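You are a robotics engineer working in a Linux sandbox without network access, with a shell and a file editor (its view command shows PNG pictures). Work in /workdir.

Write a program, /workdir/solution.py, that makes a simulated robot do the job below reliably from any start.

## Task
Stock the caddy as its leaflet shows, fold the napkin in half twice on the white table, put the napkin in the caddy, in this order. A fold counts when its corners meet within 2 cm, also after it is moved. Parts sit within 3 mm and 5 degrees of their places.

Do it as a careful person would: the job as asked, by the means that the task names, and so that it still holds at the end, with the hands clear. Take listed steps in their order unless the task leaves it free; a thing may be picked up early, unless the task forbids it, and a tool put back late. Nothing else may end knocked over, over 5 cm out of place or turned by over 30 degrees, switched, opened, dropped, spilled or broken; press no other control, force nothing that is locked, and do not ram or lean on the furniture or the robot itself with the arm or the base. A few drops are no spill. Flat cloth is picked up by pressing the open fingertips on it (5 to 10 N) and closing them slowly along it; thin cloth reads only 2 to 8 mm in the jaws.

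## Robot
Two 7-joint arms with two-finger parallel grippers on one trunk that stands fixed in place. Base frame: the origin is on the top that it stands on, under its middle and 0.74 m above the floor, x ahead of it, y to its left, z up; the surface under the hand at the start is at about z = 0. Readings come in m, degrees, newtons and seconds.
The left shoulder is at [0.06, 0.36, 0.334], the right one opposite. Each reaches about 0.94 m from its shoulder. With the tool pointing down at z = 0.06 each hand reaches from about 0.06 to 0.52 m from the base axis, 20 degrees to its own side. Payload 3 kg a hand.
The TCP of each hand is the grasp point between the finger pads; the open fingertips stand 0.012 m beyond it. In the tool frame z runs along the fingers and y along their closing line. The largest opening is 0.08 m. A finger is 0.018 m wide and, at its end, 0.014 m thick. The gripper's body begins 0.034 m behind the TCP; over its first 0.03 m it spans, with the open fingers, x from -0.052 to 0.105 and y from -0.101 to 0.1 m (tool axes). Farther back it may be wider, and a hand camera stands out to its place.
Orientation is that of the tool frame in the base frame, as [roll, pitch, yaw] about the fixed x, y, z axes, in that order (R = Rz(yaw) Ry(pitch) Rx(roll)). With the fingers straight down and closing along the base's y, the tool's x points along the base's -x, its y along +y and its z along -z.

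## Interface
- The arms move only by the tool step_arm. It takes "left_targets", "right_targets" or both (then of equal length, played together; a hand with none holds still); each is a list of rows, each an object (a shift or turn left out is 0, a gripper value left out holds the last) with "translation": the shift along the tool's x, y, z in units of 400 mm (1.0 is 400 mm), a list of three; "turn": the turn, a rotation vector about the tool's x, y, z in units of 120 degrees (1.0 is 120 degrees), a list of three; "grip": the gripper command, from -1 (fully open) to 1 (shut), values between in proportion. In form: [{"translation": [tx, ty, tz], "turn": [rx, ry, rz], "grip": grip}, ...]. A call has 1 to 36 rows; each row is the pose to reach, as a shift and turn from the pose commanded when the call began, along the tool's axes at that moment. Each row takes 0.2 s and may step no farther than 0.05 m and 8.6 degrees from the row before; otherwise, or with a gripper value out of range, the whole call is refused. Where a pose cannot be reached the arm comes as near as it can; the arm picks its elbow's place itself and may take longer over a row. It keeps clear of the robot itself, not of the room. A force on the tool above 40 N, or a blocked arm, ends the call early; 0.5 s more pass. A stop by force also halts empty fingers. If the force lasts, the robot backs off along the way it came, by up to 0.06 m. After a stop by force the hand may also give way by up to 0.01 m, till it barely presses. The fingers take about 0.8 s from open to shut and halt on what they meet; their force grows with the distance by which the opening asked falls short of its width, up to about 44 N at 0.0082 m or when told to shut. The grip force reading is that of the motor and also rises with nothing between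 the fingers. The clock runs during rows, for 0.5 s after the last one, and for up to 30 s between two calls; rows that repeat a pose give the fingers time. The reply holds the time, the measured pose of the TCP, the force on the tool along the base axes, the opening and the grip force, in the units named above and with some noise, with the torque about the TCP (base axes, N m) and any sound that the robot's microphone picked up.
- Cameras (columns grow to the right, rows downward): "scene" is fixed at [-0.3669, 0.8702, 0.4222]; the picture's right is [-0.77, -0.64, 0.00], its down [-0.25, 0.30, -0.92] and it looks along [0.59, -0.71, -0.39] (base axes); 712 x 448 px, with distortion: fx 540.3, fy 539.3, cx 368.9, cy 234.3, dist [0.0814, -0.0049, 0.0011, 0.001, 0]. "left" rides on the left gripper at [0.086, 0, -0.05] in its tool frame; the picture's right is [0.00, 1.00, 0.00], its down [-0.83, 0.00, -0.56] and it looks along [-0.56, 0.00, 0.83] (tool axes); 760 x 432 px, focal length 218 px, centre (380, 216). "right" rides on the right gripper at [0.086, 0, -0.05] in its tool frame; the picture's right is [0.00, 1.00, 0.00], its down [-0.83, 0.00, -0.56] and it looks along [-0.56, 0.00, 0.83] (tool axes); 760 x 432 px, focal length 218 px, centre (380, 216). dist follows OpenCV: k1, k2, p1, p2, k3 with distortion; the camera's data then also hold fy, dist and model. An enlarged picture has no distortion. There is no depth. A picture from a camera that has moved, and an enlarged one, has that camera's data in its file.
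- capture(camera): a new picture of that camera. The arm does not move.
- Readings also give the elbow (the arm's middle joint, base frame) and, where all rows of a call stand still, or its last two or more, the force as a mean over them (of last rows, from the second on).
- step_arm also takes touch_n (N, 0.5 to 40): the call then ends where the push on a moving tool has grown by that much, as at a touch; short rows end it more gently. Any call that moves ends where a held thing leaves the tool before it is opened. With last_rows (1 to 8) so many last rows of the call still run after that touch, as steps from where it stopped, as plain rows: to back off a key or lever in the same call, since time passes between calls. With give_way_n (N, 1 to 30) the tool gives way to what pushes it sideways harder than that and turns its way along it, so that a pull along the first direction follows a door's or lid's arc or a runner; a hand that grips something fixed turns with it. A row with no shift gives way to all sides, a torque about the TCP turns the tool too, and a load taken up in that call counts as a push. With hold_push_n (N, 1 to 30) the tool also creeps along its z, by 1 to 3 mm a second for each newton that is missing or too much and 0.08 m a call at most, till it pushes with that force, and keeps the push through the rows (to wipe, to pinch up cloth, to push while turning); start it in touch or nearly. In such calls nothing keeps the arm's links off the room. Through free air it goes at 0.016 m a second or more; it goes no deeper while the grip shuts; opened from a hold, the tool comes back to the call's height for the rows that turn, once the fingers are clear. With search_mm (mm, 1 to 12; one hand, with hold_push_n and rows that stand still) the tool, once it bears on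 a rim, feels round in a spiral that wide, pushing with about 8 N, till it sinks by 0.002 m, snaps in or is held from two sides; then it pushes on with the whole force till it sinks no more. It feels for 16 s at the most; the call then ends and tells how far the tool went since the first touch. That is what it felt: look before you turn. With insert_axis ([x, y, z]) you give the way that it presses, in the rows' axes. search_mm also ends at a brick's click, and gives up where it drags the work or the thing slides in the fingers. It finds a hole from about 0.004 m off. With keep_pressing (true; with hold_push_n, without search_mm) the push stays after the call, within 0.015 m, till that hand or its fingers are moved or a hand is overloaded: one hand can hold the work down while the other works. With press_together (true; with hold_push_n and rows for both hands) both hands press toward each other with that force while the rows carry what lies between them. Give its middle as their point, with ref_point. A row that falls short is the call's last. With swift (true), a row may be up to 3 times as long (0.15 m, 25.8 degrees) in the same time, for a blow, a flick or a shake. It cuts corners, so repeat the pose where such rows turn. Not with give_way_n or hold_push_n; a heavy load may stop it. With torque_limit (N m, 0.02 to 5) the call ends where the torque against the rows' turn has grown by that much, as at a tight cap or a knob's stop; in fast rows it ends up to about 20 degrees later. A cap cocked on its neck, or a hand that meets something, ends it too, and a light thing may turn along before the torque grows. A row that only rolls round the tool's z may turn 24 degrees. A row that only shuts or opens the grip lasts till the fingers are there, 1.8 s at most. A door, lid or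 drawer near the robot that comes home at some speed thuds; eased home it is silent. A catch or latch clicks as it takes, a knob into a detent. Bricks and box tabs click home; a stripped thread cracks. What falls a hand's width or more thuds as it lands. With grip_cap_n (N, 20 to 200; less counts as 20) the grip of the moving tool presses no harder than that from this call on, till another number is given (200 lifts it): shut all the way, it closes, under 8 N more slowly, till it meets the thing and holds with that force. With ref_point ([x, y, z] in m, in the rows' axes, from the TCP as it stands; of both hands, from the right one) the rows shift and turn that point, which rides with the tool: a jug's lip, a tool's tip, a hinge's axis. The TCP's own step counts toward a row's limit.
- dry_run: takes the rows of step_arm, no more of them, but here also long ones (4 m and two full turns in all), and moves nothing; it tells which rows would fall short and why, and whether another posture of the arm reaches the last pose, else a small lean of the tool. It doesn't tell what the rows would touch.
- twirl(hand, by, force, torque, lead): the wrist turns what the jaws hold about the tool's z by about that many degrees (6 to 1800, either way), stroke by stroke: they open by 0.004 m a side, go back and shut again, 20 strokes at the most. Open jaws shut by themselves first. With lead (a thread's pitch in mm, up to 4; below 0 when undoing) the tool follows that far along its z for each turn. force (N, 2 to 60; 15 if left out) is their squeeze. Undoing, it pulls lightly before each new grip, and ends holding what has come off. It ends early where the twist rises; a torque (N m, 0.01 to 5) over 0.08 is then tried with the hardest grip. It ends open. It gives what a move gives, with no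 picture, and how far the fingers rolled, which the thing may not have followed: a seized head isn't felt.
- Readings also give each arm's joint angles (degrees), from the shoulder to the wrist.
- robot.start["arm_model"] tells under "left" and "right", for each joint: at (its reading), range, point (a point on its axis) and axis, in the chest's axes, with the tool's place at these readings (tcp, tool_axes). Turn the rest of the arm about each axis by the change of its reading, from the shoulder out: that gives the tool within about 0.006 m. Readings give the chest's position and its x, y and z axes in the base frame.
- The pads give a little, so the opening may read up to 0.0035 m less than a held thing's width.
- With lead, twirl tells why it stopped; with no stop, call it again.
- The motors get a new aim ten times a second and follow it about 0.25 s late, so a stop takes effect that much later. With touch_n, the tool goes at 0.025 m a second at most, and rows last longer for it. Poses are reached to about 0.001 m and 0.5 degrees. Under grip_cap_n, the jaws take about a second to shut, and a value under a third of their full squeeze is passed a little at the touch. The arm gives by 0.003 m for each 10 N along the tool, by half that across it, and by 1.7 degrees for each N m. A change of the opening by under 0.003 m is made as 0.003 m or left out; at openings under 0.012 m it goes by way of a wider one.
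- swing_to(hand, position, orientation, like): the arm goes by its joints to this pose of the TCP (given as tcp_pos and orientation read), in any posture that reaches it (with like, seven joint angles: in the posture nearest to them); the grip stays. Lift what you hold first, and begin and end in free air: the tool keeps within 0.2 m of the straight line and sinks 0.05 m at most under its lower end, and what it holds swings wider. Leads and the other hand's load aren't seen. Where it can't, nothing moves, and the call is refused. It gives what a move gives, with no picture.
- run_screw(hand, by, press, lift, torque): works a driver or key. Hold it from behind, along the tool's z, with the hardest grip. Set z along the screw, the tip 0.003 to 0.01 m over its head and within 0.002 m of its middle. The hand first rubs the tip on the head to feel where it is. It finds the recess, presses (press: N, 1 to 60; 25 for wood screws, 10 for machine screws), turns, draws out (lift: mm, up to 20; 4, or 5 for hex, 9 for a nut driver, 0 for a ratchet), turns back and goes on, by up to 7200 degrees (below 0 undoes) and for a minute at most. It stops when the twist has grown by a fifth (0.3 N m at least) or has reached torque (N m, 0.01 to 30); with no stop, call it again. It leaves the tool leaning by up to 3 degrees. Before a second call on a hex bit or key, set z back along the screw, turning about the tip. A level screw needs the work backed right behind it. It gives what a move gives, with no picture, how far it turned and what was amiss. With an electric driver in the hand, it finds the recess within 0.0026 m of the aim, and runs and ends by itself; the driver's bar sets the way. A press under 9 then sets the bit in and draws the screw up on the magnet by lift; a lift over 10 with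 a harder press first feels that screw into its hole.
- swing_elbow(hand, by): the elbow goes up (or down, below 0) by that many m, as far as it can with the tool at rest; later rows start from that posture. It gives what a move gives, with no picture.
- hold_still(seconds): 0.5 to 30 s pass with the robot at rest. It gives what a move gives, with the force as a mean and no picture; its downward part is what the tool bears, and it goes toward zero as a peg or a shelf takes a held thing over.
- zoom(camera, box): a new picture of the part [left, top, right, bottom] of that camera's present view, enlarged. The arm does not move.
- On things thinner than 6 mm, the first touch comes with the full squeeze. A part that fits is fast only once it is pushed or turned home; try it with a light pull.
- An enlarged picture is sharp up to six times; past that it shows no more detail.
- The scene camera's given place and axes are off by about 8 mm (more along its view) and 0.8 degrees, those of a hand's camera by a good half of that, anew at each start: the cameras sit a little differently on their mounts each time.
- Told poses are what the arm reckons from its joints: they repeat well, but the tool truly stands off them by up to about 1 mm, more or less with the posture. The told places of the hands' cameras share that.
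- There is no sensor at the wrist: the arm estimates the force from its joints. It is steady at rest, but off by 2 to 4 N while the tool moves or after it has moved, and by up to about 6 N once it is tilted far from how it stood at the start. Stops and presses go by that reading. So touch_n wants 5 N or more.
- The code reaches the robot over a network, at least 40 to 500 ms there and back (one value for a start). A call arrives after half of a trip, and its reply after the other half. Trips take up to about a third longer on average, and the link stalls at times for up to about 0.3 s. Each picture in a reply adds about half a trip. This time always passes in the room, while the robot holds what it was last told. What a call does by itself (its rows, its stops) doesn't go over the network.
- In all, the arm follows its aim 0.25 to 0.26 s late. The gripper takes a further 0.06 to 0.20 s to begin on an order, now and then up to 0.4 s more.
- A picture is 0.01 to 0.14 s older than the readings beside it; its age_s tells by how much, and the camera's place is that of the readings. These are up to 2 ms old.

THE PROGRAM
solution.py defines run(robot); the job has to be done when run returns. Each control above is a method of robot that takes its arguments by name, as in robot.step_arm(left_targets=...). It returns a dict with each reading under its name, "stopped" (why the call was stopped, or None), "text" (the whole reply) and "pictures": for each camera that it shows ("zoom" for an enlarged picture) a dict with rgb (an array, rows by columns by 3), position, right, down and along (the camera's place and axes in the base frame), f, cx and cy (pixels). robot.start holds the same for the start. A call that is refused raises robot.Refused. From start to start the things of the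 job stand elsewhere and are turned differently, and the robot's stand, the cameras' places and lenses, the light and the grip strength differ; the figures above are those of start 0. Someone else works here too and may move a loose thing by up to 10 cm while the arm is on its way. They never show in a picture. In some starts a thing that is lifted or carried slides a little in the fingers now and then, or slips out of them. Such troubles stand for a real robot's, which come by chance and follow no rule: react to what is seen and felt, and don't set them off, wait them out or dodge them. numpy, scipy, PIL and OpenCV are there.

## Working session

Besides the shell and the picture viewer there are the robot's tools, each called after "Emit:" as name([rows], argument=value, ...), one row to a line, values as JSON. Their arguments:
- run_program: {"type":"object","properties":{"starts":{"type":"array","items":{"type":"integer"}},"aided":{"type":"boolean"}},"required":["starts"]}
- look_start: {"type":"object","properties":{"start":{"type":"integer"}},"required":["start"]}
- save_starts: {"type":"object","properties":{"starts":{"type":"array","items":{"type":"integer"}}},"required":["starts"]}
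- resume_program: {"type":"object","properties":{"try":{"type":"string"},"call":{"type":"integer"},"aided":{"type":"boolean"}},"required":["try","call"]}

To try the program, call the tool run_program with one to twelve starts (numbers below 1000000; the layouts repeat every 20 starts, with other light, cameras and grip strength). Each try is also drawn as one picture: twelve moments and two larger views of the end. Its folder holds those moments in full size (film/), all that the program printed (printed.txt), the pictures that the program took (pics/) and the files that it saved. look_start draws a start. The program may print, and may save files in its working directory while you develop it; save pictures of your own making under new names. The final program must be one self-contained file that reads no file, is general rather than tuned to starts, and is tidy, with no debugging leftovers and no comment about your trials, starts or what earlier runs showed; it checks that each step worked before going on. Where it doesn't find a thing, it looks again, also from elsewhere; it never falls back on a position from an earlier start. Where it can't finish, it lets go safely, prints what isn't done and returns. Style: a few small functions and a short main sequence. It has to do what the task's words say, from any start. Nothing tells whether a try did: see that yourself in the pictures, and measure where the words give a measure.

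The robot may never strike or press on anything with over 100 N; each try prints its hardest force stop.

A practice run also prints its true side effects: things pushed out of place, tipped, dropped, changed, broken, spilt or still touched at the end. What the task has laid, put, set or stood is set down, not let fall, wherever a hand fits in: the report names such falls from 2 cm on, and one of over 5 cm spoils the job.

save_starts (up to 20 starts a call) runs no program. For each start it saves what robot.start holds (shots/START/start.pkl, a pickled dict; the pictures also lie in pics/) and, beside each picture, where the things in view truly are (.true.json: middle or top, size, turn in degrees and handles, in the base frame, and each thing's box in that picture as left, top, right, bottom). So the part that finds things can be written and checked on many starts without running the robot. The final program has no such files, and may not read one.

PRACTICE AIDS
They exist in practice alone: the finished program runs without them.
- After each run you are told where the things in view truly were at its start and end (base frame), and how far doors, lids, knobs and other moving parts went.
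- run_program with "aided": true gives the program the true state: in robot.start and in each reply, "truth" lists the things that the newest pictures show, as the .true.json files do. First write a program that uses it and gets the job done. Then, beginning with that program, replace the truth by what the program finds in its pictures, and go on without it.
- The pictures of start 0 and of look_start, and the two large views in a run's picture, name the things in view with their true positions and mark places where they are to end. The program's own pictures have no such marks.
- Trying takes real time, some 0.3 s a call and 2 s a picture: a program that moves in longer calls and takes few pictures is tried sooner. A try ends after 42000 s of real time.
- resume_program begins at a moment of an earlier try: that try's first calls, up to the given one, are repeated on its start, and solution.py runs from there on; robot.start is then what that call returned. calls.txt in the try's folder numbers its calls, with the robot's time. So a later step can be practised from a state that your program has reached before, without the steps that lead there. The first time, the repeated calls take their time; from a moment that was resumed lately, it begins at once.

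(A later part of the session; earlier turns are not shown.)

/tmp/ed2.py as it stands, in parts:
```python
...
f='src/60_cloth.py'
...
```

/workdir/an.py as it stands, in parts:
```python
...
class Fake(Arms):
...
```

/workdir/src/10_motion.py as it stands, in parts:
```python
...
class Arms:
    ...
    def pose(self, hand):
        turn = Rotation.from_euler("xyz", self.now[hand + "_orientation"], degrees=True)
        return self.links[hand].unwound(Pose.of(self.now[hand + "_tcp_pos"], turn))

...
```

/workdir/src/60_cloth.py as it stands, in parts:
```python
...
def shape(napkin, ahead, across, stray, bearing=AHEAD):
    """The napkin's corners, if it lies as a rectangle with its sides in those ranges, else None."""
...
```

```bash
cd /workdir && python3 - <<'E'
from an import *
d='runs/116_start106'; L=pickle.load(open(d+'/log.pkl','rb'))
for i in list(range(166,184))+list(range(196,208)):
    n,kw,now=L[i]
    t={t['name']:(t['centre'],t['tilt']) for t in now.get('truth') or [] if 'sauce' in t['name']}
    print(i+1,now['time_s'],n,now['right_tcp_pos'],np.round(Fake(now).pose('right')[3:]),now['right_finger_gap'],now['right_grasp_force'],now['right_ft_force'],t,[l for l in now['text'].split('\n') if 'sound' in l or 'stop' in l])
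E
cat src/30_parts.py src/35_partsight.py; ls runs/116_start106/pics | sed -n 28,45p
```

```text
167 285.6 zoom [0.2878, -0.5841, 0.1293] [-90.   5.   0.] 0.0382 0.0 [0.8, -1.3, 0.7] {'hot sauce bottle': ([0.478, -0.549, 0.064], 0), 'black sauce cap': ([0.254, -0.593, 0.015], 0)} []
168 287.4 step_arm [0.2552, -0.5927, 0.0461] [-90.   5.  -0.] 0.0382 0.1 [-1.9, -0.9, 0.7] {'hot sauce bottle': ([0.478, -0.549, 0.064], 0), 'black sauce cap': ([0.254, -0.593, 0.015], 0)} []
169 288.4 step_arm [0.254, -0.5917, 0.0455] [-90.   5.  -0.] 0.0382 0.0 [-1.6, -0.6, -0.8] {'hot sauce bottle': ([0.478, -0.549, 0.064], 0), 'black sauce cap': ([0.254, -0.593, 0.015], 0)} []
170 289.5 step_arm [0.2547, -0.5909, 0.0468] [-90.   5.  -0.] 0.0382 0.0 [-0.7, -0.8, -0.7] {'hot sauce bottle': ([0.478, -0.549, 0.064], 0), 'black sauce cap': ([0.254, -0.593, 0.015], 0)} []
171 291.2 step_arm [0.2544, -0.5916, 0.0214] [-90.   5.   0.] 0.0382 0.1 [-2.6, -0.6, -1.0] {'hot sauce bottle': ([0.478, -0.549, 0.064], 0), 'black sauce cap': ([0.254, -0.593, 0.015], 0)} []
172 292.6 step_arm [0.2543, -0.591, 0.0216] [-90.   5.   0.] 0.0235 21.1 [-1.9, -1.0, -1.1] {'hot sauce bottle': ([0.478, -0.549, 0.064], 0), 'black sauce cap': ([0.254, -0.593, 0.015], 0)} []
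173 297.9 step_arm [0.4759, -0.5478, 0.1523] [-90.   5.   0.] 0.0235 20.7 [-1.3, 0.3, -0.5] {'hot sauce bottle': ([0.478, -0.549, 0.064], 0), 'black sauce cap': ([0.476, -0.55, 0.146], 1)} []
174 299.1 step_arm [0.4764, -0.549, 0.1466] [-90.   5.  -0.] 0.0235 21.1 [1.0, -0.3, -1.0] {'hot sauce bottle': ([0.478, -0.549, 0.064], 0), 'black sauce cap': ([0.476, -0.551, 0.14], 0)} []
175 300.1 step_arm [0.478, -0.5474, 0.1477] [-90.   5.   0.] 0.0235 21.2 [-0.5, -0.5, -0.5] {'hot sauce bottle': ([0.478, -0.549, 0.064], 0), 'black sauce cap': ([0.478, -0.549, 0.141], 0)} []
176 301.1 step_arm [0.477, -0.5482, 0.1465] [-90.   5.  -0.] 0.0235 21.4 [-1.3, 1.0, 0.0] {'hot sauce bottle': ([0.478, -0.549, 0.064], 0), 'black sauce cap': ([0.477, -0.55, 0.14], 0)} []
177 304.0 step_arm [0.4778, -0.5478, 0.123] [-90.   5.  -0.] 0.0235 21.3 [-1.0, 0.2, 0.6] {'hot sauce bottle': ([0.478, -0.549, 0.064], 0), 'black sauce cap': ([0.478, -0.549, 0.116], 0)} ["stopped in row 10 (right hand): the force on the tool changed by as much as was asked; the commanded pose now lies on the row's line, as far along as the tool got"]
178 306.4 step_arm [0.4794, -0.5492, 0.1156] [-90.   5.   0.] 0.0239 21.0 [-3.9, 1.8, 22.4] {'hot sauce bottle': ([0.479, -0.55, 0.064], 1), 'black sauce cap': ([0.479, -0.55, 0.115], 1)} []
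179 308.5 step_arm [0.4792, -0.5497, 0.1158] [-90.   4.   0.] 0.0358 0.1 [-1.0, 0.0, -1.2] {'hot sauce bottle': ([0.481, -0.549, 0.065], 4), 'black sauce cap': ([0.485, -0.551, 0.116], 4)} []
180 309.7 step_arm [0.4776, -0.5484, 0.1749] [-90.   5.   0.] 0.0359 0.0 [-1.4, 0.8, -3.1] {'hot sauce bottle': ([0.483, -0.545, 0.123], 5), 'black sauce cap': ([0.484, -0.549, 0.175], 5)} []
181 309.7 zoom [0.4776, -0.5484, 0.1749] [-90.   5.   0.] 0.0359 0.0 [-1.4, 0.8, -3.1] {'hot sauce bottle': ([0.484, -0.545, 0.123], 5), 'black sauce cap': ([0.484, -0.549, 0.175], 5)} []
182 311.9 step_arm [0.4776, -0.5493, 0.2206] [-90.   5.   0.] 0.0794 0.1 [-1.2, -0.1, -2.5] {'hot sauce bottle': ([0.505, -0.546, 0.169], 5), 'black sauce cap': ([0.505, -0.55, 0.22], 5)} []
183 314.2 swing_to [0.5094, -0.2097, 0.2896] [ 0. 30.  0.] 0.0794 0.0 [-0.8, -0.5, -2.0] {'hot sauce bottle': ([0.485, -0.183, 0.243], 29), 'black sauce cap': ([0.51, -0.182, 0.289], 29)} []
184 314.2 zoom [0.5094, -0.2097, 0.2896] [ 0. 30.  0.] 0.0794 0.0 [-0.8, -0.5, -2.0] {'hot sauce bottle': ([0.486, -0.183, 0.243], 29), 'black sauce cap': ([0.51, -0.183, 0.288], 29)} []
197 340.8 swing_to [0.4992, -0.5005, 0.2389] [ 0. -0.  0.] 0.0794 0.0 [-1.0, 1.5, -2.8] {'hot sauce bottle': ([0.5, -0.473, 0.187], 0), 'black sauce cap': ([0.5, -0.473, 0.238], 0)} []
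198 346.2 swing_to [0.4996, -0.5, 0.2394] [ 0. -0. -0.] 0.0794 0.2 [-0.2, 0.5, -2.4] {'hot sauce bottle': ([0.5, -0.473, 0.187], 0), 'black sauce cap': ([0.5, -0.473, 0.239], 0)} []
199 347.5 step_arm [0.4996, -0.4998, 0.2397] [ 0. -0. -0.] 0.0794 0.2 [0.0, 0.5, -2.3] {'hot sauce bottle': ([0.5, -0.473, 0.187], 0), 'black sauce cap': ([0.5, -0.473, 0.239], 0)} []
200 348.6 step_arm [0.4996, -0.4998, 0.2396] [ 0. -0. -0.] 0.0794 0.0 [-0.1, 0.6, -2.3] {'hot sauce bottle': ([0.5, -0.473, 0.187], 0), 'black sauce cap': ([0.5, -0.473, 0.239], 0)} []
201 352.6 step_arm [0.4996, -0.4998, 0.2398] [ 0. -0. -0.] 0.0794 0.0 [-0.1, 0.7, -2.4] {'hot sauce bottle': ([0.5, -0.473, 0.187], 0), 'black sauce cap': ([0.5, -0.473, 0.239], 0)} []
202 354.4 step_arm [0.4996, -0.4998, 0.2397] [ 0. -0. -0.] 0.0794 0.0 [0.0, 0.7, -2.5] {'hot sauce bottle': ([0.5, -0.473, 0.187], 0), 'black sauce cap': ([0.5, -0.473, 0.239], 0)} []
203 355.9 step_arm [0.4996, -0.4998, 0.2396] [ 0. -0. -0.] 0.0794 0.0 [0.0, 0.6, -2.3] {'hot sauce bottle': ([0.5, -0.473, 0.187], 0), 'black sauce cap': ([0.5, -0.473, 0.239], 0)} []
204 357.1 step_arm [0.4996, -0.4997, 0.2396] [ 0. -0. -0.] 0.0794 0.1 [-0.3, 0.8, -2.6] {'hot sauce bottle': ([0.5, -0.473, 0.187], 0), 'black sauce cap': ([0.5, -0.473, 0.239], 0)} []
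205 358.6 step_arm [0.4997, -0.4997, 0.2396] [ 0.  0. -0.] 0.0794 0.0 [-0.3, 0.8, -2.5] {'hot sauce bottle': ([0.5, -0.473, 0.187], 0), 'black sauce cap': ([0.5, -0.472, 0.239], 0)} []
206 363.9 swing_to [0.4996, -0.4997, 0.2401] [ 0. -0.  0.] 0.0794 0.0 [0.5, 0.2, -0.7] {'hot sauce bottle': ([0.643, -0.472, 0.019], 90), 'black sauce cap': ([0.673, -0.43, 0.019], 90)} []
207 366.1 swing_to [0.5101, -0.2099, 0.2906] [ 0. 30.  0.] 0.0794 0.1 [-1.4, 0.4, -2.0] {'hot sauce bottle': ([0.643, -0.472, 0.019], 90), 'black sauce cap': ([0.673, -0.43, 0.019], 90)} []
208 366.1 zoom [0.5101, -0.2099, 0.2906] [ 0. 30.  0.] 0.0794 0.1 [-1.4, 0.4, -2.0] {'hot sauce bottle': ([0.643, -0.472, 0.019], 90), 'black sauce cap': ([0.673, -0.43, 0.019], 90)} []


# ---------------------------------------------------------------- the caddy and its parts

CADDY_SIZE, CADDY_TOP = np.array([0.304, 0.24]), 0.022
TRAY_SIZE, TRAY_MIDDLE, TRAY_FLOOR = np.array([0.228, 0.228]), np.array([-0.029, 0.0]), 0.006
HOLES = np.array([(0.12, 0.0864), (0.12, 0.0288), (0.12, -0.0288), (0.12, -0.0864)])

# A mark is what a thing is known by: level circles at a height above its foot, and the shade at their centre.
Mark = namedtuple("Mark", "height radii shade")
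HOLE_MARKS = [Mark(0.016, (radius, radius + 0.0016), None) for radius in (0.0182, 0.0182, 0.0202, 0.0232)]
WHITE, GREY, BLACK = (0, 0, -0.4), (0.22, 0.5, -1.6), (0.15, 0.15, -2.2)
RED, AMBER, YELLOW = (1.08, 0.7, -1.8), (0.61, 1.45, -1.8), (0.29, 1.6, -0.9)

# In the leaflet's order. The seat is the height of the foot once the part is in its place.
Part = namedtuple("Part", "name radius height grip_height grip_width hole seat mark")
PARTS = [
    Part("salt shaker", 0.0175, 0.068, 0.046, 0.035, 0, TRAY_FLOOR, Mark(0.068, (0.0115, 0.0132), WHITE)),
    Part("pepper shaker", 0.0175, 0.068, 0.046, 0.035, 1, TRAY_FLOOR, Mark(0.068, (0.0115, 0.0132), GREY)),
    Part("sauce bottle", 0.0195, 0.115, 0.106, 0.017, 2, TRAY_FLOOR, Mark(0.115, (0.007, 0.0085), RED)),
    Part("honey pot", 0.0225, 0.05, 0.048, 0.045, 3, TRAY_FLOOR, Mark(0.05, (0.0185, 0.0227), AMBER)),
    Part("honey pot lid", 0.0225, 0.029, 0.028, 0.016, 3, 0.05, Mark(0.01, (0.0227,), YELLOW)),
    Part("salt cap", 0.017, 0.015, 0.016, 0.034, 0, 0.064, Mark(0.0135, (0.017,), WHITE)),
    Part("pepper cap", 0.017, 0.015, 0.016, 0.034, 1, 0.064, Mark(0.0135, (0.017,), WHITE)),
    Part("sauce cap", 0.012, 0.018, 0.016, 0.024, 2, 0.106, Mark(0.018, (0.0115,), BLACK)),
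]
CAPS, FAINTEST = PARTS[-3:], 0.11


class Caddy(namedtuple("Caddy", "x y angle")):
    """Its own first axis points from the tray to the row of holes."""

    @property
    def axes(self):
        return towards(np.array([self.angle, self.angle + 90]))

    @property
    def corners(self):
        return self.spot(np.array([(1, 1), (1, -1), (-1, -1), (-1, 1)]) * CADDY_SIZE / 2)

    def spot(self, own=(0.0, 0.0)):
        return self[:2] + np.asarray(own) @ self.axes

    def beyond(self, spots, size=CADDY_SIZE, middle=(0.0, 0.0)):
        return (np.abs((spots - self.spot(middle)) @ self.axes.T) - size / 2).max(-1)

    def seat(self, part):
        return at(self.spot(HOLES[part.hole]), part.seat)

    def uppermost(self, hole, loose):
        """The mark and the foot of whatever shows on top at a hole."""
        stack = [(part.mark, self.seat(part)) for part in PARTS if part.hole == hole and part not in loose]
        return stack[-1] if stack else (HOLE_MARKS[hole], at(self.spot(HOLES[hole]), TRAY_FLOOR))


def ring_scores(chart, radii):
    """For each cell, how much of the circles round it shows as an edge; 1 is all of them."""
    slopes = np.gradient(chart.logs, axis=0) + 1j * np.gradient(chart.logs, axis=1)
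    edges = (slopes ** 2).sum(-1)
    edges /= cv2.dilate(np.abs(edges), disc(2)) + 4e-4
    reach = int(max(radii) / chart.step) + 3
    around = np.arange(-reach, reach + 1)[:, None] + 1j * np.arange(-reach, reach + 1)
    weights = sum(np.exp(-(np.abs(around) - radius / chart.step) ** 2 / 0.8) for radius in radii)
    kernel = weights / weights.sum() * np.exp(2j * np.angle(around))
    return cv2.filter2D(edges.real, -1, kernel.real) + cv2.filter2D(edges.imag, -1, kernel.imag)


def pinpoint(view, mark, foot, reach):
    """The exact foot of a thing that stands within reach of the given one, and how clearly it shows."""
    chart = Chart(view, foot[:2], reach + max(mark.radii) + 0.003, foot[2] + mark.height, 0.0004)
    scores = ring_scores(chart, mark.radii) * (length(chart.grid - foot[:2]) < reach)
    peak = chart.grid[np.unravel_index(scores.argmax(), scores.shape)]
    weights = np.maximum(scores - 0.8 * scores.max(), 1e-9) * (length(chart.grid - peak) < 0.001)
    return at(np.average(chart.grid.reshape(-1, 2), 0, weights.ravel()), foot[2]), scores.max()


def search(views, mark, foot, reach, taken):
    """How well two views or more agree on a thing away from the spots already taken, and its rough foot."""
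    layers = []
    for view in views:
        chart = Chart(view, foot[:2], reach + 0.03, foot[2] + mark.height)
        likeness = np.exp(-length((cv2.blur(chart.shades, (7, 7)) - mark.shade) / (0.3, 0.6, 1.2)) ** 2)
        layers.append(cv2.dilate(ring_scores(chart, mark.radii) * likeness, disc(8)))
    scores = cv2.blur(np.sort(layers, 0)[-3:-1].mean(0), (7, 7)) * (length(chart.grid - foot[:2]) < reach)
    for other in taken:
        scores[length(chart.grid - other[:2]) < 0.026] = 0
    print('     search %.2f'%scores.max(),end='') #DEBUG
    return scores.max(), at(chart.grid[np.unravel_index(scores.argmax(), scores.shape)], foot[2])


def rough_caddy(view):
    """The wooden rectangle of the right size, turned so that its holes lie on the side away from the robot."""
    chart = Chart(view, view.place[:2], 0.45, CADDY_TOP, 0.0015)
    wood = closed(opened((chart.shades[..., :2] > (0.15, 0.3)).all(-1), 2), 3)
    patches, count = ndimage.label(opened(ndimage.binary_fill_holes(wood), 18))
    for patch in range(1, count + 1):
        middle, size, angle = cv2.minAreaRect(np.float32(chart.outline(patches == patch)))
        if np.abs(sorted(size, reverse=True) - CADDY_SIZE).max() < 0.03:
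            holes = cv2.dilate(ring_scores(chart, (0.0185, 0.0205, 0.0235)), disc(8))
            ways = [Caddy(*middle, wrapped(angle + 90 * (size[0] < size[1]) + turn)) for turn in (0, 180)]
            return max(ways, key=lambda caddy: chart.read(holes, caddy.spot(HOLES)).sum())
    return None


def align(views, marks, feet, mount):
    """Finds how the camera sits on its mount and where the things stand, so that all views agree."""
    feet = np.array(feet)
    heights = feet[:, 2] + [mark.height for mark in marks]
    for reach in (0.015, 0.004):
        found = [[pinpoint(view, mark, foot, reach) for mark, foot in zip(marks, feet)] for view in views]
        pixels = [view.pixels(np.c_[[foot[:2] for foot, _ in row], heights]) for view, row in zip(views, found)]
        weights = np.clip(np.array([[score for _, score in row] for row in found]) / 0.2 - 1, 0.01, 1)[..., None]

        def misses(guess):
            spots = guess[6:].reshape(-1, 2)
            for view in views:
                view.remount(guess[:6])
            seen = np.array([view.spots(row, heights) for view, row in zip(views, pixels)])
            row_length = length(spots[0] - spots[3]) - length(HOLES[0] - HOLES[3])
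            return np.r_[(weights * (seen - spots)).ravel(), row_length, 0.05 * guess[:6]]

        guess = least_squares(misses, np.r_[mount, feet[:, :2].ravel()], loss="soft_l1", f_scale=0.0003).x
        misses(guess)
        mount, feet = guess[:6], np.c_[guess[6:].reshape(-1, 2), feet[:, 2]]
    return mount, feet


def find_caddy(arms):
    for y in (-0.42, -0.2, -0.5):
        arms.move("right", Pose(0.46, y, 0.3, 0, 30))
        caddy = rough_caddy(View(arms.call("capture", camera="right")["pictures"]["right"], arms.mount))
        if caddy:
            return caddy
    raise Trouble("the caddy is not in sight")


def find_parts(views, caddy, loose, reach):
    """The rough feet of the loose parts, or None. The first one is left out if it has landed in its place."""
    found = {}
    for part in sorted(loose, key=lambda part: part == loose[0] and part in CAPS):
        taken = [*map(caddy.seat, PARTS), *found.values()]
        score, foot = search(views, part.mark, at(caddy.spot(), TRAY_FLOOR), reach + 0.03, taken)
        if part == loose[0] and search(views, part.mark, caddy.seat(part), 0.012, [])[0] > max(score, FAINTEST):
            continue
        if score < FAINTEST:
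            return None
        found[part] = foot if caddy.beyond(foot[:2]) < 0 else at(foot, 0)
    return found


def survey(arms, loose, known=None, wide=False):
    """Turns the wrist above the caddy and gives the caddy's pose and the feet of the parts not yet in place."""
    caddy = find_caddy(arms)
    if known and length(caddy.corners - known.corners).max() < 0.03:
        caddy = known
    spot, views = caddy.spot((0.015, 0)), []
    for height, reach, turns in ((0.21, 0.19, (120, 30, -60, -150)), (0.26, 0.3, (-110, -20, 70, 150))):
        for turn in turns:
            arms.move("right", Pose(*spot, height, arms.links["right"].middle_yaw(spot) + turn))
            views.append(look(arms, caddy.spot(), reach, CADDY_TOP))
        found = None if wide and len(views) == len(turns) else find_parts(views, caddy, loose, reach)
        if found is not None:
            sights = [caddy.uppermost(hole, found) for hole in range(4)] + [(part.mark, found[part]) for part in found]
            arms.mount, feet = align(views, *zip(*sights), arms.mount)
            caddy = Caddy(*feet[:4, :2].mean(0), heading(feet[0] - feet[3]) - 90)
            return Caddy(*caddy.spot(-HOLES.mean(0)), caddy.angle), dict(zip(found, feet[4:]))
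    raise Trouble("a part is nowhere to be seen standing")
059_zoom.png
064_zoom.json
064_zoom.png
066_zoom.json
066_zoom.png
083_zoom.json
083_zoom.png
088_zoom.json
088_zoom.png
090_zoom.json
090_zoom.png
103_zoom.json
103_zoom.png
108_zoom.json
108_zoom.png
110_zoom.json
110_zoom.png
123_zoom.json
```

```bash
cd /workdir && cat > u26.py <<'E'
from an import *
import glob
for run in sys.argv[1:]:
  for d in sorted(glob.glob(f'runs/{run}_start*')):
    try: L=pickle.load(open(d+'/log.pkl','rb'))
    except: continue
    out=[]
    for i,(n,kw,now) in enumerate(L):
        if kw.get('hold_push_n',0)>20:
            b=L[i-1][2]
            out.append(f"{1000*b['right_tcp_pos'][2]:.1f}>{1000*now['right_tcp_pos'][2]:.1f} {'S' if 'snap' in b['text'] else '-'}{'S' if 'snap' in now['text'] else '-'} F{now['right_ft_force'][2]:.0f} g{1000*b['right_finger_gap']:.1f}>{1000*now['right_finger_gap']:.1f}/{now['right_grasp_force']:.0f}{' STOP' if now['stopped'] else ''}")
    print(d[5:],' | '.join(out))
E
python3 u26.py 108 109 112 116; python3 - <<'E'
import pickle
L=pickle.load(open('/workdir/runs/116_start106/log.pkl','rb'))
print(L[177][2]['text']); print(L[177][1])
E
```

```text
108_start66 80.9>79.7 -S F28 g32.8>32.8/35 | 81.2>79.9 -S F28 g33.0>33.0/35 | 122.5>121.7 -S F26 g23.1>23.1/36
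108_start67 81.1>78.7 -S F26 g32.9>32.9/29 | 81.7>76.8 -S F28 g33.1>32.9/29 | 122.9>120.9 -S F28 g23.3>23.5/29
108_start68 81.5>80.1 -S F28 g32.6>32.6/37 | 81.5>80.0 -S F26 g32.8>32.8/37 | 123.4>122.2 -S F29 g23.1>23.1/37
108_start69 81.5>79.1 -S F26 g32.9>32.9/28 | 81.0>77.4 -S F27 g32.9>32.9/29 | 123.0>121.9 -S F27 g23.2>23.2/29
108_start70 81.1>76.0 -S F28 g32.9>32.9/22 | 81.3>71.4 -S F19 g33.3>34.0/22 | 122.4>115.6 -S F27 g23.7>24.1/22
108_start71 81.8>77.7 -S F28 g33.0>33.0/24 | 81.8>76.6 -S F26 g33.2>33.2/24 | 123.0>119.5 -S F2 g23.3>23.5/24 STOP
108_start72 80.7>79.6 -S F28 g32.7>32.7/37 | 81.1>79.6 -S F30 g32.8>32.8/36 | 123.2>122.0 -S F26 g23.2>23.2/37
108_start73 80.2>79.1 S- F27 g33.0>32.6/26 | 81.1>77.4 -S F27 g33.0>33.0/26 | 123.5>121.6 -S F28 g23.5>23.5/26
108_start74 81.6>80.3 -S F26 g32.7>32.7/34 | 81.5>80.0 -S F26 g33.1>33.1/34 | 123.1>121.6 -S F30 g23.2>23.2/34
108_start75 81.9>79.6 -S F25 g32.8>32.8/30 | 81.3>77.5 -S F30 g33.1>33.1/31 | 124.3>122.4 -S F28 g23.2>23.2/31
108_start76 81.1>78.9 -S F28 g32.6>32.6/31 | 81.6>80.3 -S F28 g33.0>33.0/31 | 123.3>121.6 -S F29 g23.5>23.5/31
108_start77 80.7>79.4 -S F27 g32.8>32.8/36 | 81.8>80.5 -S F27 g32.8>32.8/36 | 122.8>121.6 -S F28 g23.2>23.2/36
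109_start78 
109_start79 80.6>79.2 -S F29 g32.6>32.6/39 | 81.7>80.5 -S F29 g32.9>32.9/39 | 123.7>122.5 -S F27 g23.3>23.3/39
109_start80 81.5>80.1 -S F29 g32.7>32.7/44 | 81.6>79.6 -S F28 g32.9>32.9/44 | 123.6>122.2 -S F26 g23.2>23.2/44
109_start81 81.1>79.7 -S F27 g32.8>32.8/43 | 81.4>80.1 -S F29 g32.8>32.8/43 | 123.6>122.5 -S F28 g23.0>23.0/42
109_start82 81.0>79.7 -S F29 g32.8>32.8/39 | 81.9>80.6 -S F27 g33.0>33.0/39 | 123.8>122.6 -S F28 g23.2>23.2/39
109_start83 82.1>80.6 -S F26 g32.6>32.6/35 | 81.0>79.7 -S F30 g32.9>32.9/35 | 123.2>121.8 -S F27 g23.3>23.3/34
109_start84 81.5>80.1 -S F28 g32.7>32.7/37 | 81.0>79.4 -S F28 g32.9>32.9/37 | 123.1>121.6 -S F28 g23.2>23.4/37
109_start85 81.4>80.2 -S F28 g32.7>32.7/34 | 81.5>80.2 -S F27 g32.9>32.9/34 | 123.2>121.7 -S F28 g23.2>23.2/34
109_start86 81.1>79.9 -S F28 g32.8>32.8/39 | 81.2>80.0 -S F28 g32.9>32.9/39 | 123.4>122.0 -S F29 g23.2>23.2/39
109_start87 81.5>76.6 -S F28 g32.9>32.9/24 | 82.1>76.7 -S F26 g33.1>33.1/24 | 122.8>119.2 -S F24 g23.4>23.8/24
109_start88 81.5>79.5 -S F27 g32.8>32.8/32 | 81.4>78.8 -S F26 g32.8>32.8/32 | 122.6>120.5 -S F28 g23.3>23.3/32
109_start89 
112_start100 81.8>76.6 -S F28 g33.0>33.0/25 | 81.8>76.2 -S F29 g33.0>33.1/25 | 124.1>114.3 -S F21 g23.4>24.0/25
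112_start101 81.7>80.3 -S F27 g32.6>32.6/44 | 81.1>79.5 -S F26 g32.8>32.8/44 | 123.5>122.4 -S F27 g23.0>23.0/44
112_start90 81.6>78.5 -S F27 g32.7>32.7/32 | 81.4>77.7 -S F29 g33.0>33.0/32 | 123.5>122.0 -S F28 g23.4>23.4/32
112_start91 81.2>79.9 -S F29 g32.6>32.6/43 | 81.3>79.9 -S F30 g32.8>32.8/43 | 123.4>122.2 -S F28 g23.2>23.2/43
112_start92 81.8>80.0 -S F28 g32.8>32.8/31 | 80.9>79.6 -S F29 g32.8>32.8/31 | 123.4>121.9 -S F27 g23.2>23.2/31
112_start93 81.6>78.3 -S F25 g32.8>32.8/29 | 81.5>77.1 -S F28 g32.8>33.0/29 | 123.3>121.5 -S F25 g23.2>23.4/29
112_start94 81.0>79.5 -S F29 g32.5>32.5/45 | 81.0>79.7 -S F30 g32.8>32.8/45 | 123.1>121.7 -S F28 g23.0>23.0/45
112_start95 82.0>76.4 -S F28 g32.9>33.3/21 | 81.6>76.7 -- F25 g33.1>33.3/21 | 123.4>119.3 -S F28 g23.6>23.8/22
112_start96 81.8>80.8 -S F28 g32.7>32.7/35 | 81.6>80.0 -S F28 g33.0>33.1/34 | 123.0>121.3 -S F27 g23.3>23.2/35
112_start97 81.9>75.6 -S F26 g32.9>33.2/20 | 81.8>75.6 -S F28 g33.2>33.3/20 | 122.9>119.2 -S F28 g23.5>23.8/20
112_start98 81.1>79.9 -S F27 g32.8>32.8/44 | 80.9>79.4 -S F27 g32.8>32.8/44 | 122.9>121.5 -S F28 g23.2>23.2/44
112_start99 81.9>77.2 -S F27 g33.0>33.0/21 | 81.3>77.1 -S F27 g33.1>33.1/22 | 123.8>119.5 -S F0 g23.5>24.0/22 STOP
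116_start102 81.8>75.4 -S F28 g33.0>33.3/24 | 81.7>77.3 -- F27 g33.0>33.0/23 | 123.4>121.1 -S F26 g23.4>23.4/23
116_start103 82.0>76.3 -S F27 g32.9>32.9/23 | 81.7>75.6 -S F27 g33.1>33.1/23 | 123.3>119.0 -S F26 g23.5>23.7/24
116_start104 81.6>80.2 -S F26 g32.6>32.6/39 | 80.6>79.0 -S F27 g32.8>32.8/39 | 123.4>121.7 -S F27 g23.2>23.2/39
116_start105 81.7>77.7 -S F24 g32.8>32.8/25 | 81.5>77.2 -S F29 g33.0>33.0/25 | 122.7>119.5 -S F28 g23.0>23.2/26
116_start106 81.3>79.1 -S F28 g32.8>32.8/21 | 81.7>76.0 -S F29 g32.9>33.1/21 | 123.0>115.6 -S F22 g23.5>23.9/21
116_start107 80.9>79.5 -S F29 g32.6>32.9/33 | 82.1>80.7 -S F29 g32.9>32.9/33 | 123.1>121.6 -S F26 g23.3>23.3/33
116_start108 81.5>80.1 -S F28 g32.8>32.8/40 | 81.4>80.1 -S F26 g33.1>33.1/40 | 123.6>122.0 -S F29 g23.2>23.2/40
116_start109 81.2>79.6 -S F28 g32.9>32.9/36 | 81.4>77.5 -S F27 g32.5>32.5/36 | 123.6>121.7 -S F28 g22.9>22.9/37
116_start110 81.7>75.8 -S F27 g32.8>32.9/26 | 82.3>77.0 -S F28 g33.1>32.9/26 | 123.4>121.1 -S F26 g23.4>23.6/26
116_start111 81.2>79.6 -S F27 g32.6>33.0/31 | 81.9>78.2 -S F24 g33.0>33.0/31 | 123.9>121.6 -S F28 g23.5>23.5/30
116_start112 80.2>76.7 -S F27 g32.9>33.0/22 | 80.9>76.1 -S F28 g33.1>33.1/22 | 123.3>118.7 -S F26 g23.6>23.8/22
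116_start113 81.2>79.2 -S F27 g33.0>32.8/35 | 81.2>78.0 -S F27 g33.0>33.0/34 | 123.1>121.6 -S F28 g23.2>23.2/35
time_s: 306.4
left_tcp_pos: [0.3299, 0.1397, 0.2497]
left_orientation: [179.9, -0.2, 135.0]
left_ft_force: [0.1, 0.0, -0.8]
left_mean force: [0.06, 0.0, -0.79]
left_torque: [0.03, 0.09, -0.06]
left_finger_gap: 0.08
left_grasp_force: 0.1
left_joint angles: [39.0, -28.9, 0.2, 160.6, 0.0, 48.5, -5.8]
left_elbow: [-0.003, 0.4112, 0.6512]
right_tcp_pos: [0.4794, -0.5492, 0.1156]
right_orientation: [179.7, -4.6, 89.7]
right_ft_force: [-3.9, 1.8, 22.4]
right_mean force: [-3.68, 2.47, 20.83]
right_torque: [-0.09, 0.09, -0.03]
right_finger_gap: 0.0239
right_grasp_force: 21.0
right_joint angles: [-13.9, 9.8, -10.3, 143.8, 12.6, 28.8, 55.0]
right_elbow: [0.1861, -0.406, 0.632]
right joints allow a turn about the tool's z of: [70.0, -310.0]
chest position: [-0.0, 0.0003, 0.334]
chest axes: [[1.0, 0.0, 0.0004], [0.0, 1.0, -0.0004], [-0.0004, 0.0004, 1.0]]
heard: snap
{'hold_push_n': 28, 'insert_axis': [-0.08715574274765805, 0.0, 0.9961946980917453], 'right_targets': [{'translation': [0.0, 0.0, 0.0], 'turn': [0.0, 0.0, 0.0], 'grip': 1.0}, {'translation': [0.0, 0.0, 0.0], 'turn': [0.0, 0.0, 0.0], 'grip': 1.0}, {'translation': [0.0, 0.0, 0.0], 'turn': [0.0, 0.0, 0.0], 'grip': 1.0}, {'translation': [0.0, 0.0, 0.0], 'turn': [0.0, 0.0, 0.0], 'grip': 1.0}, {'translation': [0.0, 0.0, 0.0], 'turn': [0.0, 0.0, 0.0], 'grip': 1.0}, {'translation': [0.0, 0.0, 0.0], 'turn': [0.0, 0.0, 0.0], 'grip': 1.0}, {'translation': [0.0, 0.0, 0.0], 'turn': [0.0, 0.0, 0.0], 'grip': 1.0}, {'translation': [0.0, 0.0, 0.0], 'turn': [0.0, 0.0, 0.0], 'grip': 1.0}]}
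```

```bash
cd /workdir && python3 - <<'E'
import cv2,glob,numpy as np
fs=sorted(glob.glob('runs/116_start106/pics/*.png'))
print([f[-14:] for f in fs[28:42]])
ims=[cv2.imread(f) for f in fs if f[-12:-9] in('181','184')]
g=sorted(glob.glob('runs/116_start112/pics/*.png'))
import pickle
M=pickle.load(open('runs/116_start112/meta.pkl','rb'))
i=[m[0] for m in M if m[1]=='survey']; i=[k for k in i if k<200][-1]
ims.append(cv2.imread(f'runs/116_start112/pics/{i:03d}_zoom.png'))
cv2.imwrite('view/m.jpg',np.hstack([cv2.resize(m,(int(m.shape[1]*400/m.shape[0]),400)) for m in ims]))
E
```

```text
['s/152_zoom.png', 's/155_zoom.png', 's/159_zoom.png', 's/161_zoom.png', 's/174_zoom.png', 's/179_zoom.png', 's/181_zoom.png', 's/193_zoom.png', 's/198_zoom.png', 's/200_zoom.png', 's/215_zoom.png', 's/219_zoom.png', 's/232_zoom.png', 's/245_zoom.png'][ WARN:0@0.027] global loadsave.cpp:275 findDecoder imread_('runs/116_start112/pics/170_zoom.png'): can't open/read file: check file path/integrity
Traceback (most recent call last):
  File "<stdin>", line 10, in <module>
AttributeError: 'NoneType' object has no attribute 'shape'
```

View /workdir/view/m.jpg

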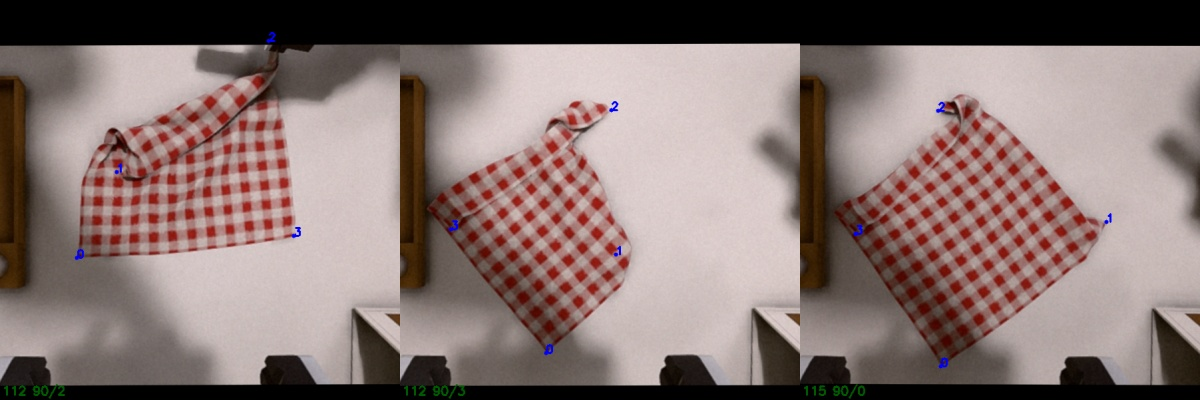

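```bash
cd /workdir && python3 - <<'E'
from an import *
for d in ('runs/116_start102','runs/112_start95','runs/116_start103','runs/116_start104'):
    L=pickle.load(open(d+'/log.pkl','rb'))
    print(d)
    for i,(n,kw,now) in enumerate(L):
        if kw.get('hold_push_n',0)>20:
            for j in (i-1,i,i+2):
                w=L[j][2]
                print('  ',j+1,w['right_tcp_pos'],np.round(Fake(w).pose('right')[3:]),[t['centre'][2] for t in w['truth'] if 'cap' in t['name']],[l for l in w['text'].split('\n') if 'heard' in l])
        elif 'heard' in now['text'] and n!='zoom': print('      heard',i+1,n,[l for l in now['text'].split('\n') if 'heard' in l])
        if now['stopped'] and 'asked' not in now['stopped'] and n!='zoom': print('      stop',i+1,now['right_tcp_pos'],now['stopped'][:90])
print([t for t in L[100][2]['truth'] if 'cap' in t['name']])
E
tail -42 runs/116_start106/printed.txt | cut -c1-170
```

```text
runs/116_start102
      stop 120 [0.2525, -0.4464, 0.0621] stopped in row 8 (right hand): the held thing left the tool; the commanded pose is now the
      stop 203 [0.5014, -0.4996, 0.2393] stopped in row 9 (left hand): the force on the tool passed its limit at 40 N (the readings
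   239 [0.4768, -0.4336, 0.0818] [-35.  15.  -0.] [0.008, 0.073, 0.015] []
   240 [0.4784, -0.4343, 0.0754] [-35.  14.  -0.] [0.008, 0.072, 0.015] ['heard: snap']
   242 [0.477, -0.4334, 0.1362] [-35.  15.  -0.] [0.008, 0.072, 0.015] []
   263 [0.4768, -0.489, 0.0817] [55. 32.  0.] [0.074, 0.072, 0.015] []
   264 [0.4783, -0.4898, 0.0773] [55. 32.  0.] [0.073, 0.072, 0.015] []
   266 [0.4763, -0.4896, 0.1382] [55. 32.  0.] [0.073, 0.072, 0.015] []
   283 [0.4777, -0.5484, 0.1234] [-90.   5.   0.] [0.073, 0.072, 0.116] []
   284 [0.4793, -0.5494, 0.1211] [-90.   4.   1.] [0.073, 0.072, 0.115] ['heard: snap']
   286 [0.4772, -0.5478, 0.1814] [-90.   5.   0.] [0.073, 0.072, 0.115] []
      stop 424 [0.3402, -0.0551, 0.0162] stopped in row 16 (right hand): the held thing left the tool; the commanded pose is now th
runs/112_start95
   120 [0.4782, -0.4333, 0.082] [-45.  25.   0.] [0.073, 0.014, 0.015] []
   121 [0.4798, -0.434, 0.0764] [-45.  25.   0.] [0.072, 0.014, 0.015] ['heard: snap']
   123 [0.4775, -0.433, 0.1367] [-45.  25.  -0.] [0.072, 0.014, 0.015] []
   140 [0.4789, -0.4918, 0.0816] [40. 25. -0.] [0.072, 0.073, 0.015] []
   141 [0.48, -0.491, 0.0767] [40. 25. -0.] [0.072, 0.073, 0.015] []
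   143 [0.4783, -0.4918, 0.1385] [40. 25. -0.] [0.072, 0.073, 0.015] []
   157 [0.4792, -0.5489, 0.1234] [-90.   5.   0.] [0.072, 0.073, 0.116] []
   158 [0.4806, -0.5499, 0.1193] [-90.   5.   0.] [0.072, 0.073, 0.115] ['heard: snap']
   160 [0.4791, -0.5484, 0.1785] [-90.   5.   0.] [0.072, 0.073, 0.115] []
runs/116_start103
   125 [0.4772, -0.4314, 0.082] [-45.  25.   0.] [0.073, 0.014, 0.015] []
   126 [0.4789, -0.4324, 0.0763] [-45.  25.  -0.] [0.072, 0.014, 0.015] ['heard: snap']
   128 [0.4775, -0.4311, 0.1362] [-45.  25.  -0.] [0.072, 0.014, 0.015] []
   145 [0.4797, -0.4892, 0.0817] [40. 25. -0.] [0.072, 0.073, 0.015] []
   146 [0.4809, -0.4885, 0.0756] [40. 25. -0.] [0.072, 0.072, 0.015] ['heard: snap']
   148 [0.4797, -0.4884, 0.1355] [40. 25. -0.] [0.072, 0.072, 0.015] []
   164 [0.478, -0.5478, 0.1233] [-90.   5.   0.] [0.072, 0.072, 0.116] []
   165 [0.4782, -0.549, 0.119] [-90.   5.   0.] [0.072, 0.072, 0.115] ['heard: snap']
   167 [0.4778, -0.548, 0.1787] [-90.   5.   0.] [0.072, 0.072, 0.115] []
runs/116_start104
   120 [0.477, -0.4327, 0.0816] [-45.  25.   0.] [0.073, 0.014, 0.015] []
   121 [0.4793, -0.4337, 0.0802] [-45.  25.   0.] [0.072, 0.014, 0.015] ['heard: snap']
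   123 [0.4768, -0.4328, 0.1401] [-45.  25.   0.] [0.072, 0.014, 0.015] []
   142 [0.4787, -0.4891, 0.0806] [40. 25.  0.] [0.072, 0.073, 0.015] []
   143 [0.4795, -0.4893, 0.079] [40. 25.  0.] [0.072, 0.072, 0.015] ['heard: snap']
   145 [0.478, -0.4891, 0.139] [40. 25.  0.] [0.072, 0.072, 0.015] []
   161 [0.4788, -0.5482, 0.1234] [-90.   5.  -0.] [0.072, 0.072, 0.116] []
   162 [0.4802, -0.5495, 0.1217] [-90.   5.   0.] [0.072, 0.072, 0.115] ['heard: snap']
   164 [0.4785, -0.5481, 0.1807] [-90.   5.  -0.] [0.072, 0.072, 0.115] []
[{'name': 'steel shaker cap', 'centre': [0.254, -0.447, 0.014], 'size': [0.034, 0.034, 0.015], 'yaw': 90.0, 'tilt': 0, 'foot_top_z': [0.006, 0.021]}, {'name': 'steel shaker cap', 'centre': [0.254, -0.52, 0.014], 'size': [0.034, 0.034, 0.015], 'yaw': 90.0, 'tilt': 0, 'foot_top_z': [0.006, 0.021]}, {'name': 'black sauce cap', 'centre': [0.254, -0.593, 0.015], 'size': [0.024, 0.024, 0.018], 'yaw': 90.0, 'tilt': 0, 'foot_top_z': [0.006, 0.024]}]
   slid [-9, -22] [11, -49] 5
   T fold1 [[98, -211], [78, 121], [81, 124], [103, -205]] z [1 1 1 3] open 0.52 top 0.008
   A0.51 773.4
   fold1 [[98,-211],[78,121],[81,124],[103,-205]] [1 1 1 3] 0.008
   GAPS fold1 {'03': 8, '12': 4}
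   shape [163, 337, 166, 327] [1, 6, 5, 1] 5 dg 1
   pinch ('right', [-35, -178], 44, 0, 0.0046, 20) ('left', [85, -175], 44, 33, 0.0032, 16) 791
   pinched [[95,-175],[82,116],[85,120],[93,-175]] [ 0  1  1 16] 0.031
   down [[82,77],[80,119],[83,122],[80,83]] [13  1  1 28] 0.042
   swept [[80,129],[80,119],[82,123],[76,143]] [15  1  1  1] 0.018
   brushed [[79,140],[80,119],[83,122],[76,149]] [7 1 1 1] 0.016
   brushed [[79,140],[80,119],[82,123],[76,149]] [9 1 1 1] 0.016
   T fold2 [[79, 140], [80, 119], [82, 123], [76, 148]] z [10  1  1  1] open 0.27 top 0.016
   A0.27 816.7
   fold2 [[79,140],[80,119],[82,123],[76,148]] [10  1  1  1] 0.016
   GAPS fold2 {'01': 22, '02': 19, '03': 12, '12': 4, '13': 29, '23': 25}
   shape [168, 176, 166, 177] [2, 4, 1, 5] 6 dg 9
   slid [5, 54] [84, 93] -12
   T fold3 [[173, 159], [169, 140], [173, 142], [171, 168]] z [11  1  1  1] open 0.28 top 0.016
   A0.27 859.0
   fold3 [[173,159],[169,140],[173,142],[171,168]] [11  1  1  1] 0.016
   GAPS fold3 {'01': 22, '02': 19, '03': 13, '12': 4, '13': 28, '23': 26}
   shape [168, 175, 165, 176] [2, 4, 1, 5] 6 dg 8
   pinch ('right', [13, 31], 80, 15, 0.0018, 20) 871
   T pinch3 [[172, 155], [168, 133], [170, 136], [170, 164]] z [9 1 1 1] open 0.26 top 0.019
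   pinch [[172,155],[168,133],[170,136],[170,164]] [9 1 1 1] 0.019
   GAPS pinch {'01': 23, '02': 20, '03': 12, '12': 4, '13': 30, '23': 27}
   gate [[-14,-6],[-16,-27],[-14,-24],[-17,2]] [10  1  1  1] 0.043
   GAPS gate {'01': 22, '02': 19, '03': 12, '12': 4, '13': 29, '23': 26}
   in [[-184,-228],[-192,-244],[-189,-244],[-180,-219]] [16  7  8  7] 0.024
   GAPS in {'01': 19, '02': 18, '03': 13, '12': 2, '13': 26, '23': 26}
   T tray [[-184, -228], [-192, -244], [-189, -244], [-180, -219]] z [16  7  8  7] open 0.26 top 0.028
   TRAY [[-184,-228],[-192,-244],[-189,-244],[-180,-219]] [16  7  8  7] 0.028
   GAPS TRAY {'01': 19, '02': 18, '03': 13, '12': 2, '13': 26, '23': 26}
   shape [163, 178, 159, 164] [5, 4, 6, 3] 5 dg -4
TIME 887.7
Done: the caddy is stocked and the folded napkin lies in it.
real 2838.662209749222 22:45:45
.
.
.
                                                                                                                                                                          
```

```bash
cd /workdir && cat an.py u16.py u8.py; python3 u8.py 116 107
```

```text
from sq import *
import sys,os
class Fake(Arms):
    def __init__(s,now):
        s.now=now; s.links=LK; s.failed_spots=[]; s.mount=np.zeros(6)
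def states(run):
    """all cloth looks: (start, index, napkin, readings, true corners)"""
    f=f'view/states_{run}.pkl'
    if not os.path.exists(f):
        out=[]
        for d in sorted(glob.glob(f'runs/{run}_*')):
            if not os.path.exists(d+'/meta.pkl'): continue
            L=pickle.load(open(d+'/log.pkl','rb')); M=pickle.load(open(d+'/meta.pkl','rb')); s=int(d.split('start')[1])
            for j,(m,(k,p,pf,tr)) in enumerate([x for x in zip(M,metas(d)) if x[1][0]!='survey']):
                t=[t for t in tr or [] if t['name']=='napkin']
                now={a:b for a,b in L[m[0]-1][2].items() if a!='truth'}
                out.append((s,j,k,pf,now,np.array(t[0]['own_corners']) if t else None))
        pickle.dump(out,open(f,'wb'))
    return pickle.load(open(f,'rb'))
def napk(s,pf): return Napkin(Chart(View(loadpic(pf),np.array(MOUNTS.get(s,[0]*6),float)),BENCH,0.3,0.002))
def pic(n,c,label,gs=(),tips=False,size=240,crop=None):
    im=np.ascontiguousarray(n.chart.rgb.astype(np.uint8))
    for g in gs: drawg(im,n.chart,g,(0,200,0))
    if tips:
        for t in n.tips: cv2.putText(im,'%.2f'%t.merit,px(n.chart,t.spot+0.02*towards(t.inward+180)),0,0.45,(0,0,0),1)
    if c is not None:
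        for i,q in enumerate(c): cv2.circle(im,px(n.chart,q),3,(0,0,255),-1); cv2.putText(im,str(i),px(n.chart,q),0,0.55,(0,0,255),2)
    cv2.putText(im,label,(3,im.shape[0]-8),0,0.6,(0,90,0),2)
    return cv2.resize(im,(size,size),interpolation=cv2.INTER_AREA)
def save(ims,n=8):
    ims=list(ims)
    while len(ims)%n: ims.append(ims[0]*0+255)
    cv2.imwrite('view/m.jpg',np.vstack([np.hstack(ims[i:i+n]) for i in range(0,len(ims),n)])[...,::-1])
if __name__=='__main__':
    ims=[]
    for s,j,k,pf,now,c in states(sys.argv[1]):
        a=Fake(now)
        if a.gap('left')<0.01 and length(a.pose('left').spot-ANCHOR)<0.01:
            n=napk(s,pf); ims.append(pic(n,c,f'{s}/{j}',[next_corner(a,n)],True))
    print(len(ims)); lo=int(sys.argv[2]); save(ims[lo:lo+56])
from an import *
# for run/start: last spread pic, fold1 pic, fold2 pic, enlarged
def mount_of(d):
    for l in open(d+'/printed.txt'):
        if 'MOUNT' in l: return np.array(eval(l[l.index('['):l.index(']')+1]))
    return np.array(MOUNTS.get(int(d.split('start')[1]),[0]*6),float)
if __name__=='__main__':
  S=states(sys.argv[1]); ims=[]
  for st in map(int,sys.argv[2:]):
    T=[x for x in S if x[0]==st]; m=mount_of(f'runs/{sys.argv[1]}_start{st}')
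    i=max(i for i,x in enumerate(T) if x[2]=='hang1')
    for s,j,k,pf,now,c in [T[i-1]]+[x for x in T[i+1:] if x[2] in('fold1','fold2')][1:3]:
        v=View(loadpic(pf),m); ch=Chart(v,c[:,:2].mean(0) if k=='spread' else Napkin(Chart(v,BENCH,0.3,0.002)).middle,0.25 if k!='fold2' else 0.14,0.002,0.001 if k!='fold2' else 0.00056)
        im=np.ascontiguousarray(ch.rgb.astype(np.uint8))[:500,:500].copy()
        for n,q in enumerate(c):
            q2=v.spots(v.pixels(q),0.002); cv2.circle(im,px(ch,q2),2,(0,0,255),-1); cv2.putText(im,f'{n}:{q[2]*1000:.0f}',px(ch,q2),0,0.5,(0,0,255),1)
        cv2.putText(im,f'{s}/{j} {k}',(3,16),0,0.6,(0,150,0),2); ims.append(im)
  save(ims,3)
from an import *
# spread stories: run start...
run=sys.argv[1]; S=states(run); ims=[]; N=10
for spec in sys.argv[2:]:
    st,*r=map(int,spec.split(':')); lo,hi=(r+[0,99][len(r):]); d=f'runs/{run}_start{st}'
    M=[m for m in pickle.load(open(d+'/meta.pkl','rb')) if m[1]!='survey']; P=pinches(d)
    for s,j,k,pf,now,c in S:
        if s!=st or not lo<=j<hi or k=='hang1': continue
        ch=Chart(View(loadpic(pf),np.array(MOUNTS.get(s,[0]*6),float)),BENCH+(0,0.02),0.3,0.002,0.002)
        im=np.ascontiguousarray(ch.rgb.astype(np.uint8)); nx=M[j+1][0] if j+1<len(M) else 1e9
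        for i,h,g,gap in P:
            if M[j][0]<=i<nx: a=towards(g.yaw+90)*0.03; cv2.line(im,px(ch,g.spot-a),px(ch,g.spot+a),(0,200,0) if h=='right' else (0,120,255),4)
        if c is not None:
            for i,q in enumerate(c): cv2.circle(im,px(ch,q),3,(0,0,255),-1); cv2.putText(im,str(i),px(ch,q),0,0.55,(0,0,255),2)
        cv2.putText(im,f"{s}/{j} {k[:5]} {now['time_s']:.0f}",(3,292),0,0.65,(0,90,0),2); ims.append(cv2.resize(im,(200,200),interpolation=cv2.INTER_AREA))
    while len(ims)%N: ims.append(ims[0]*0+255)
save(ims,N)
```

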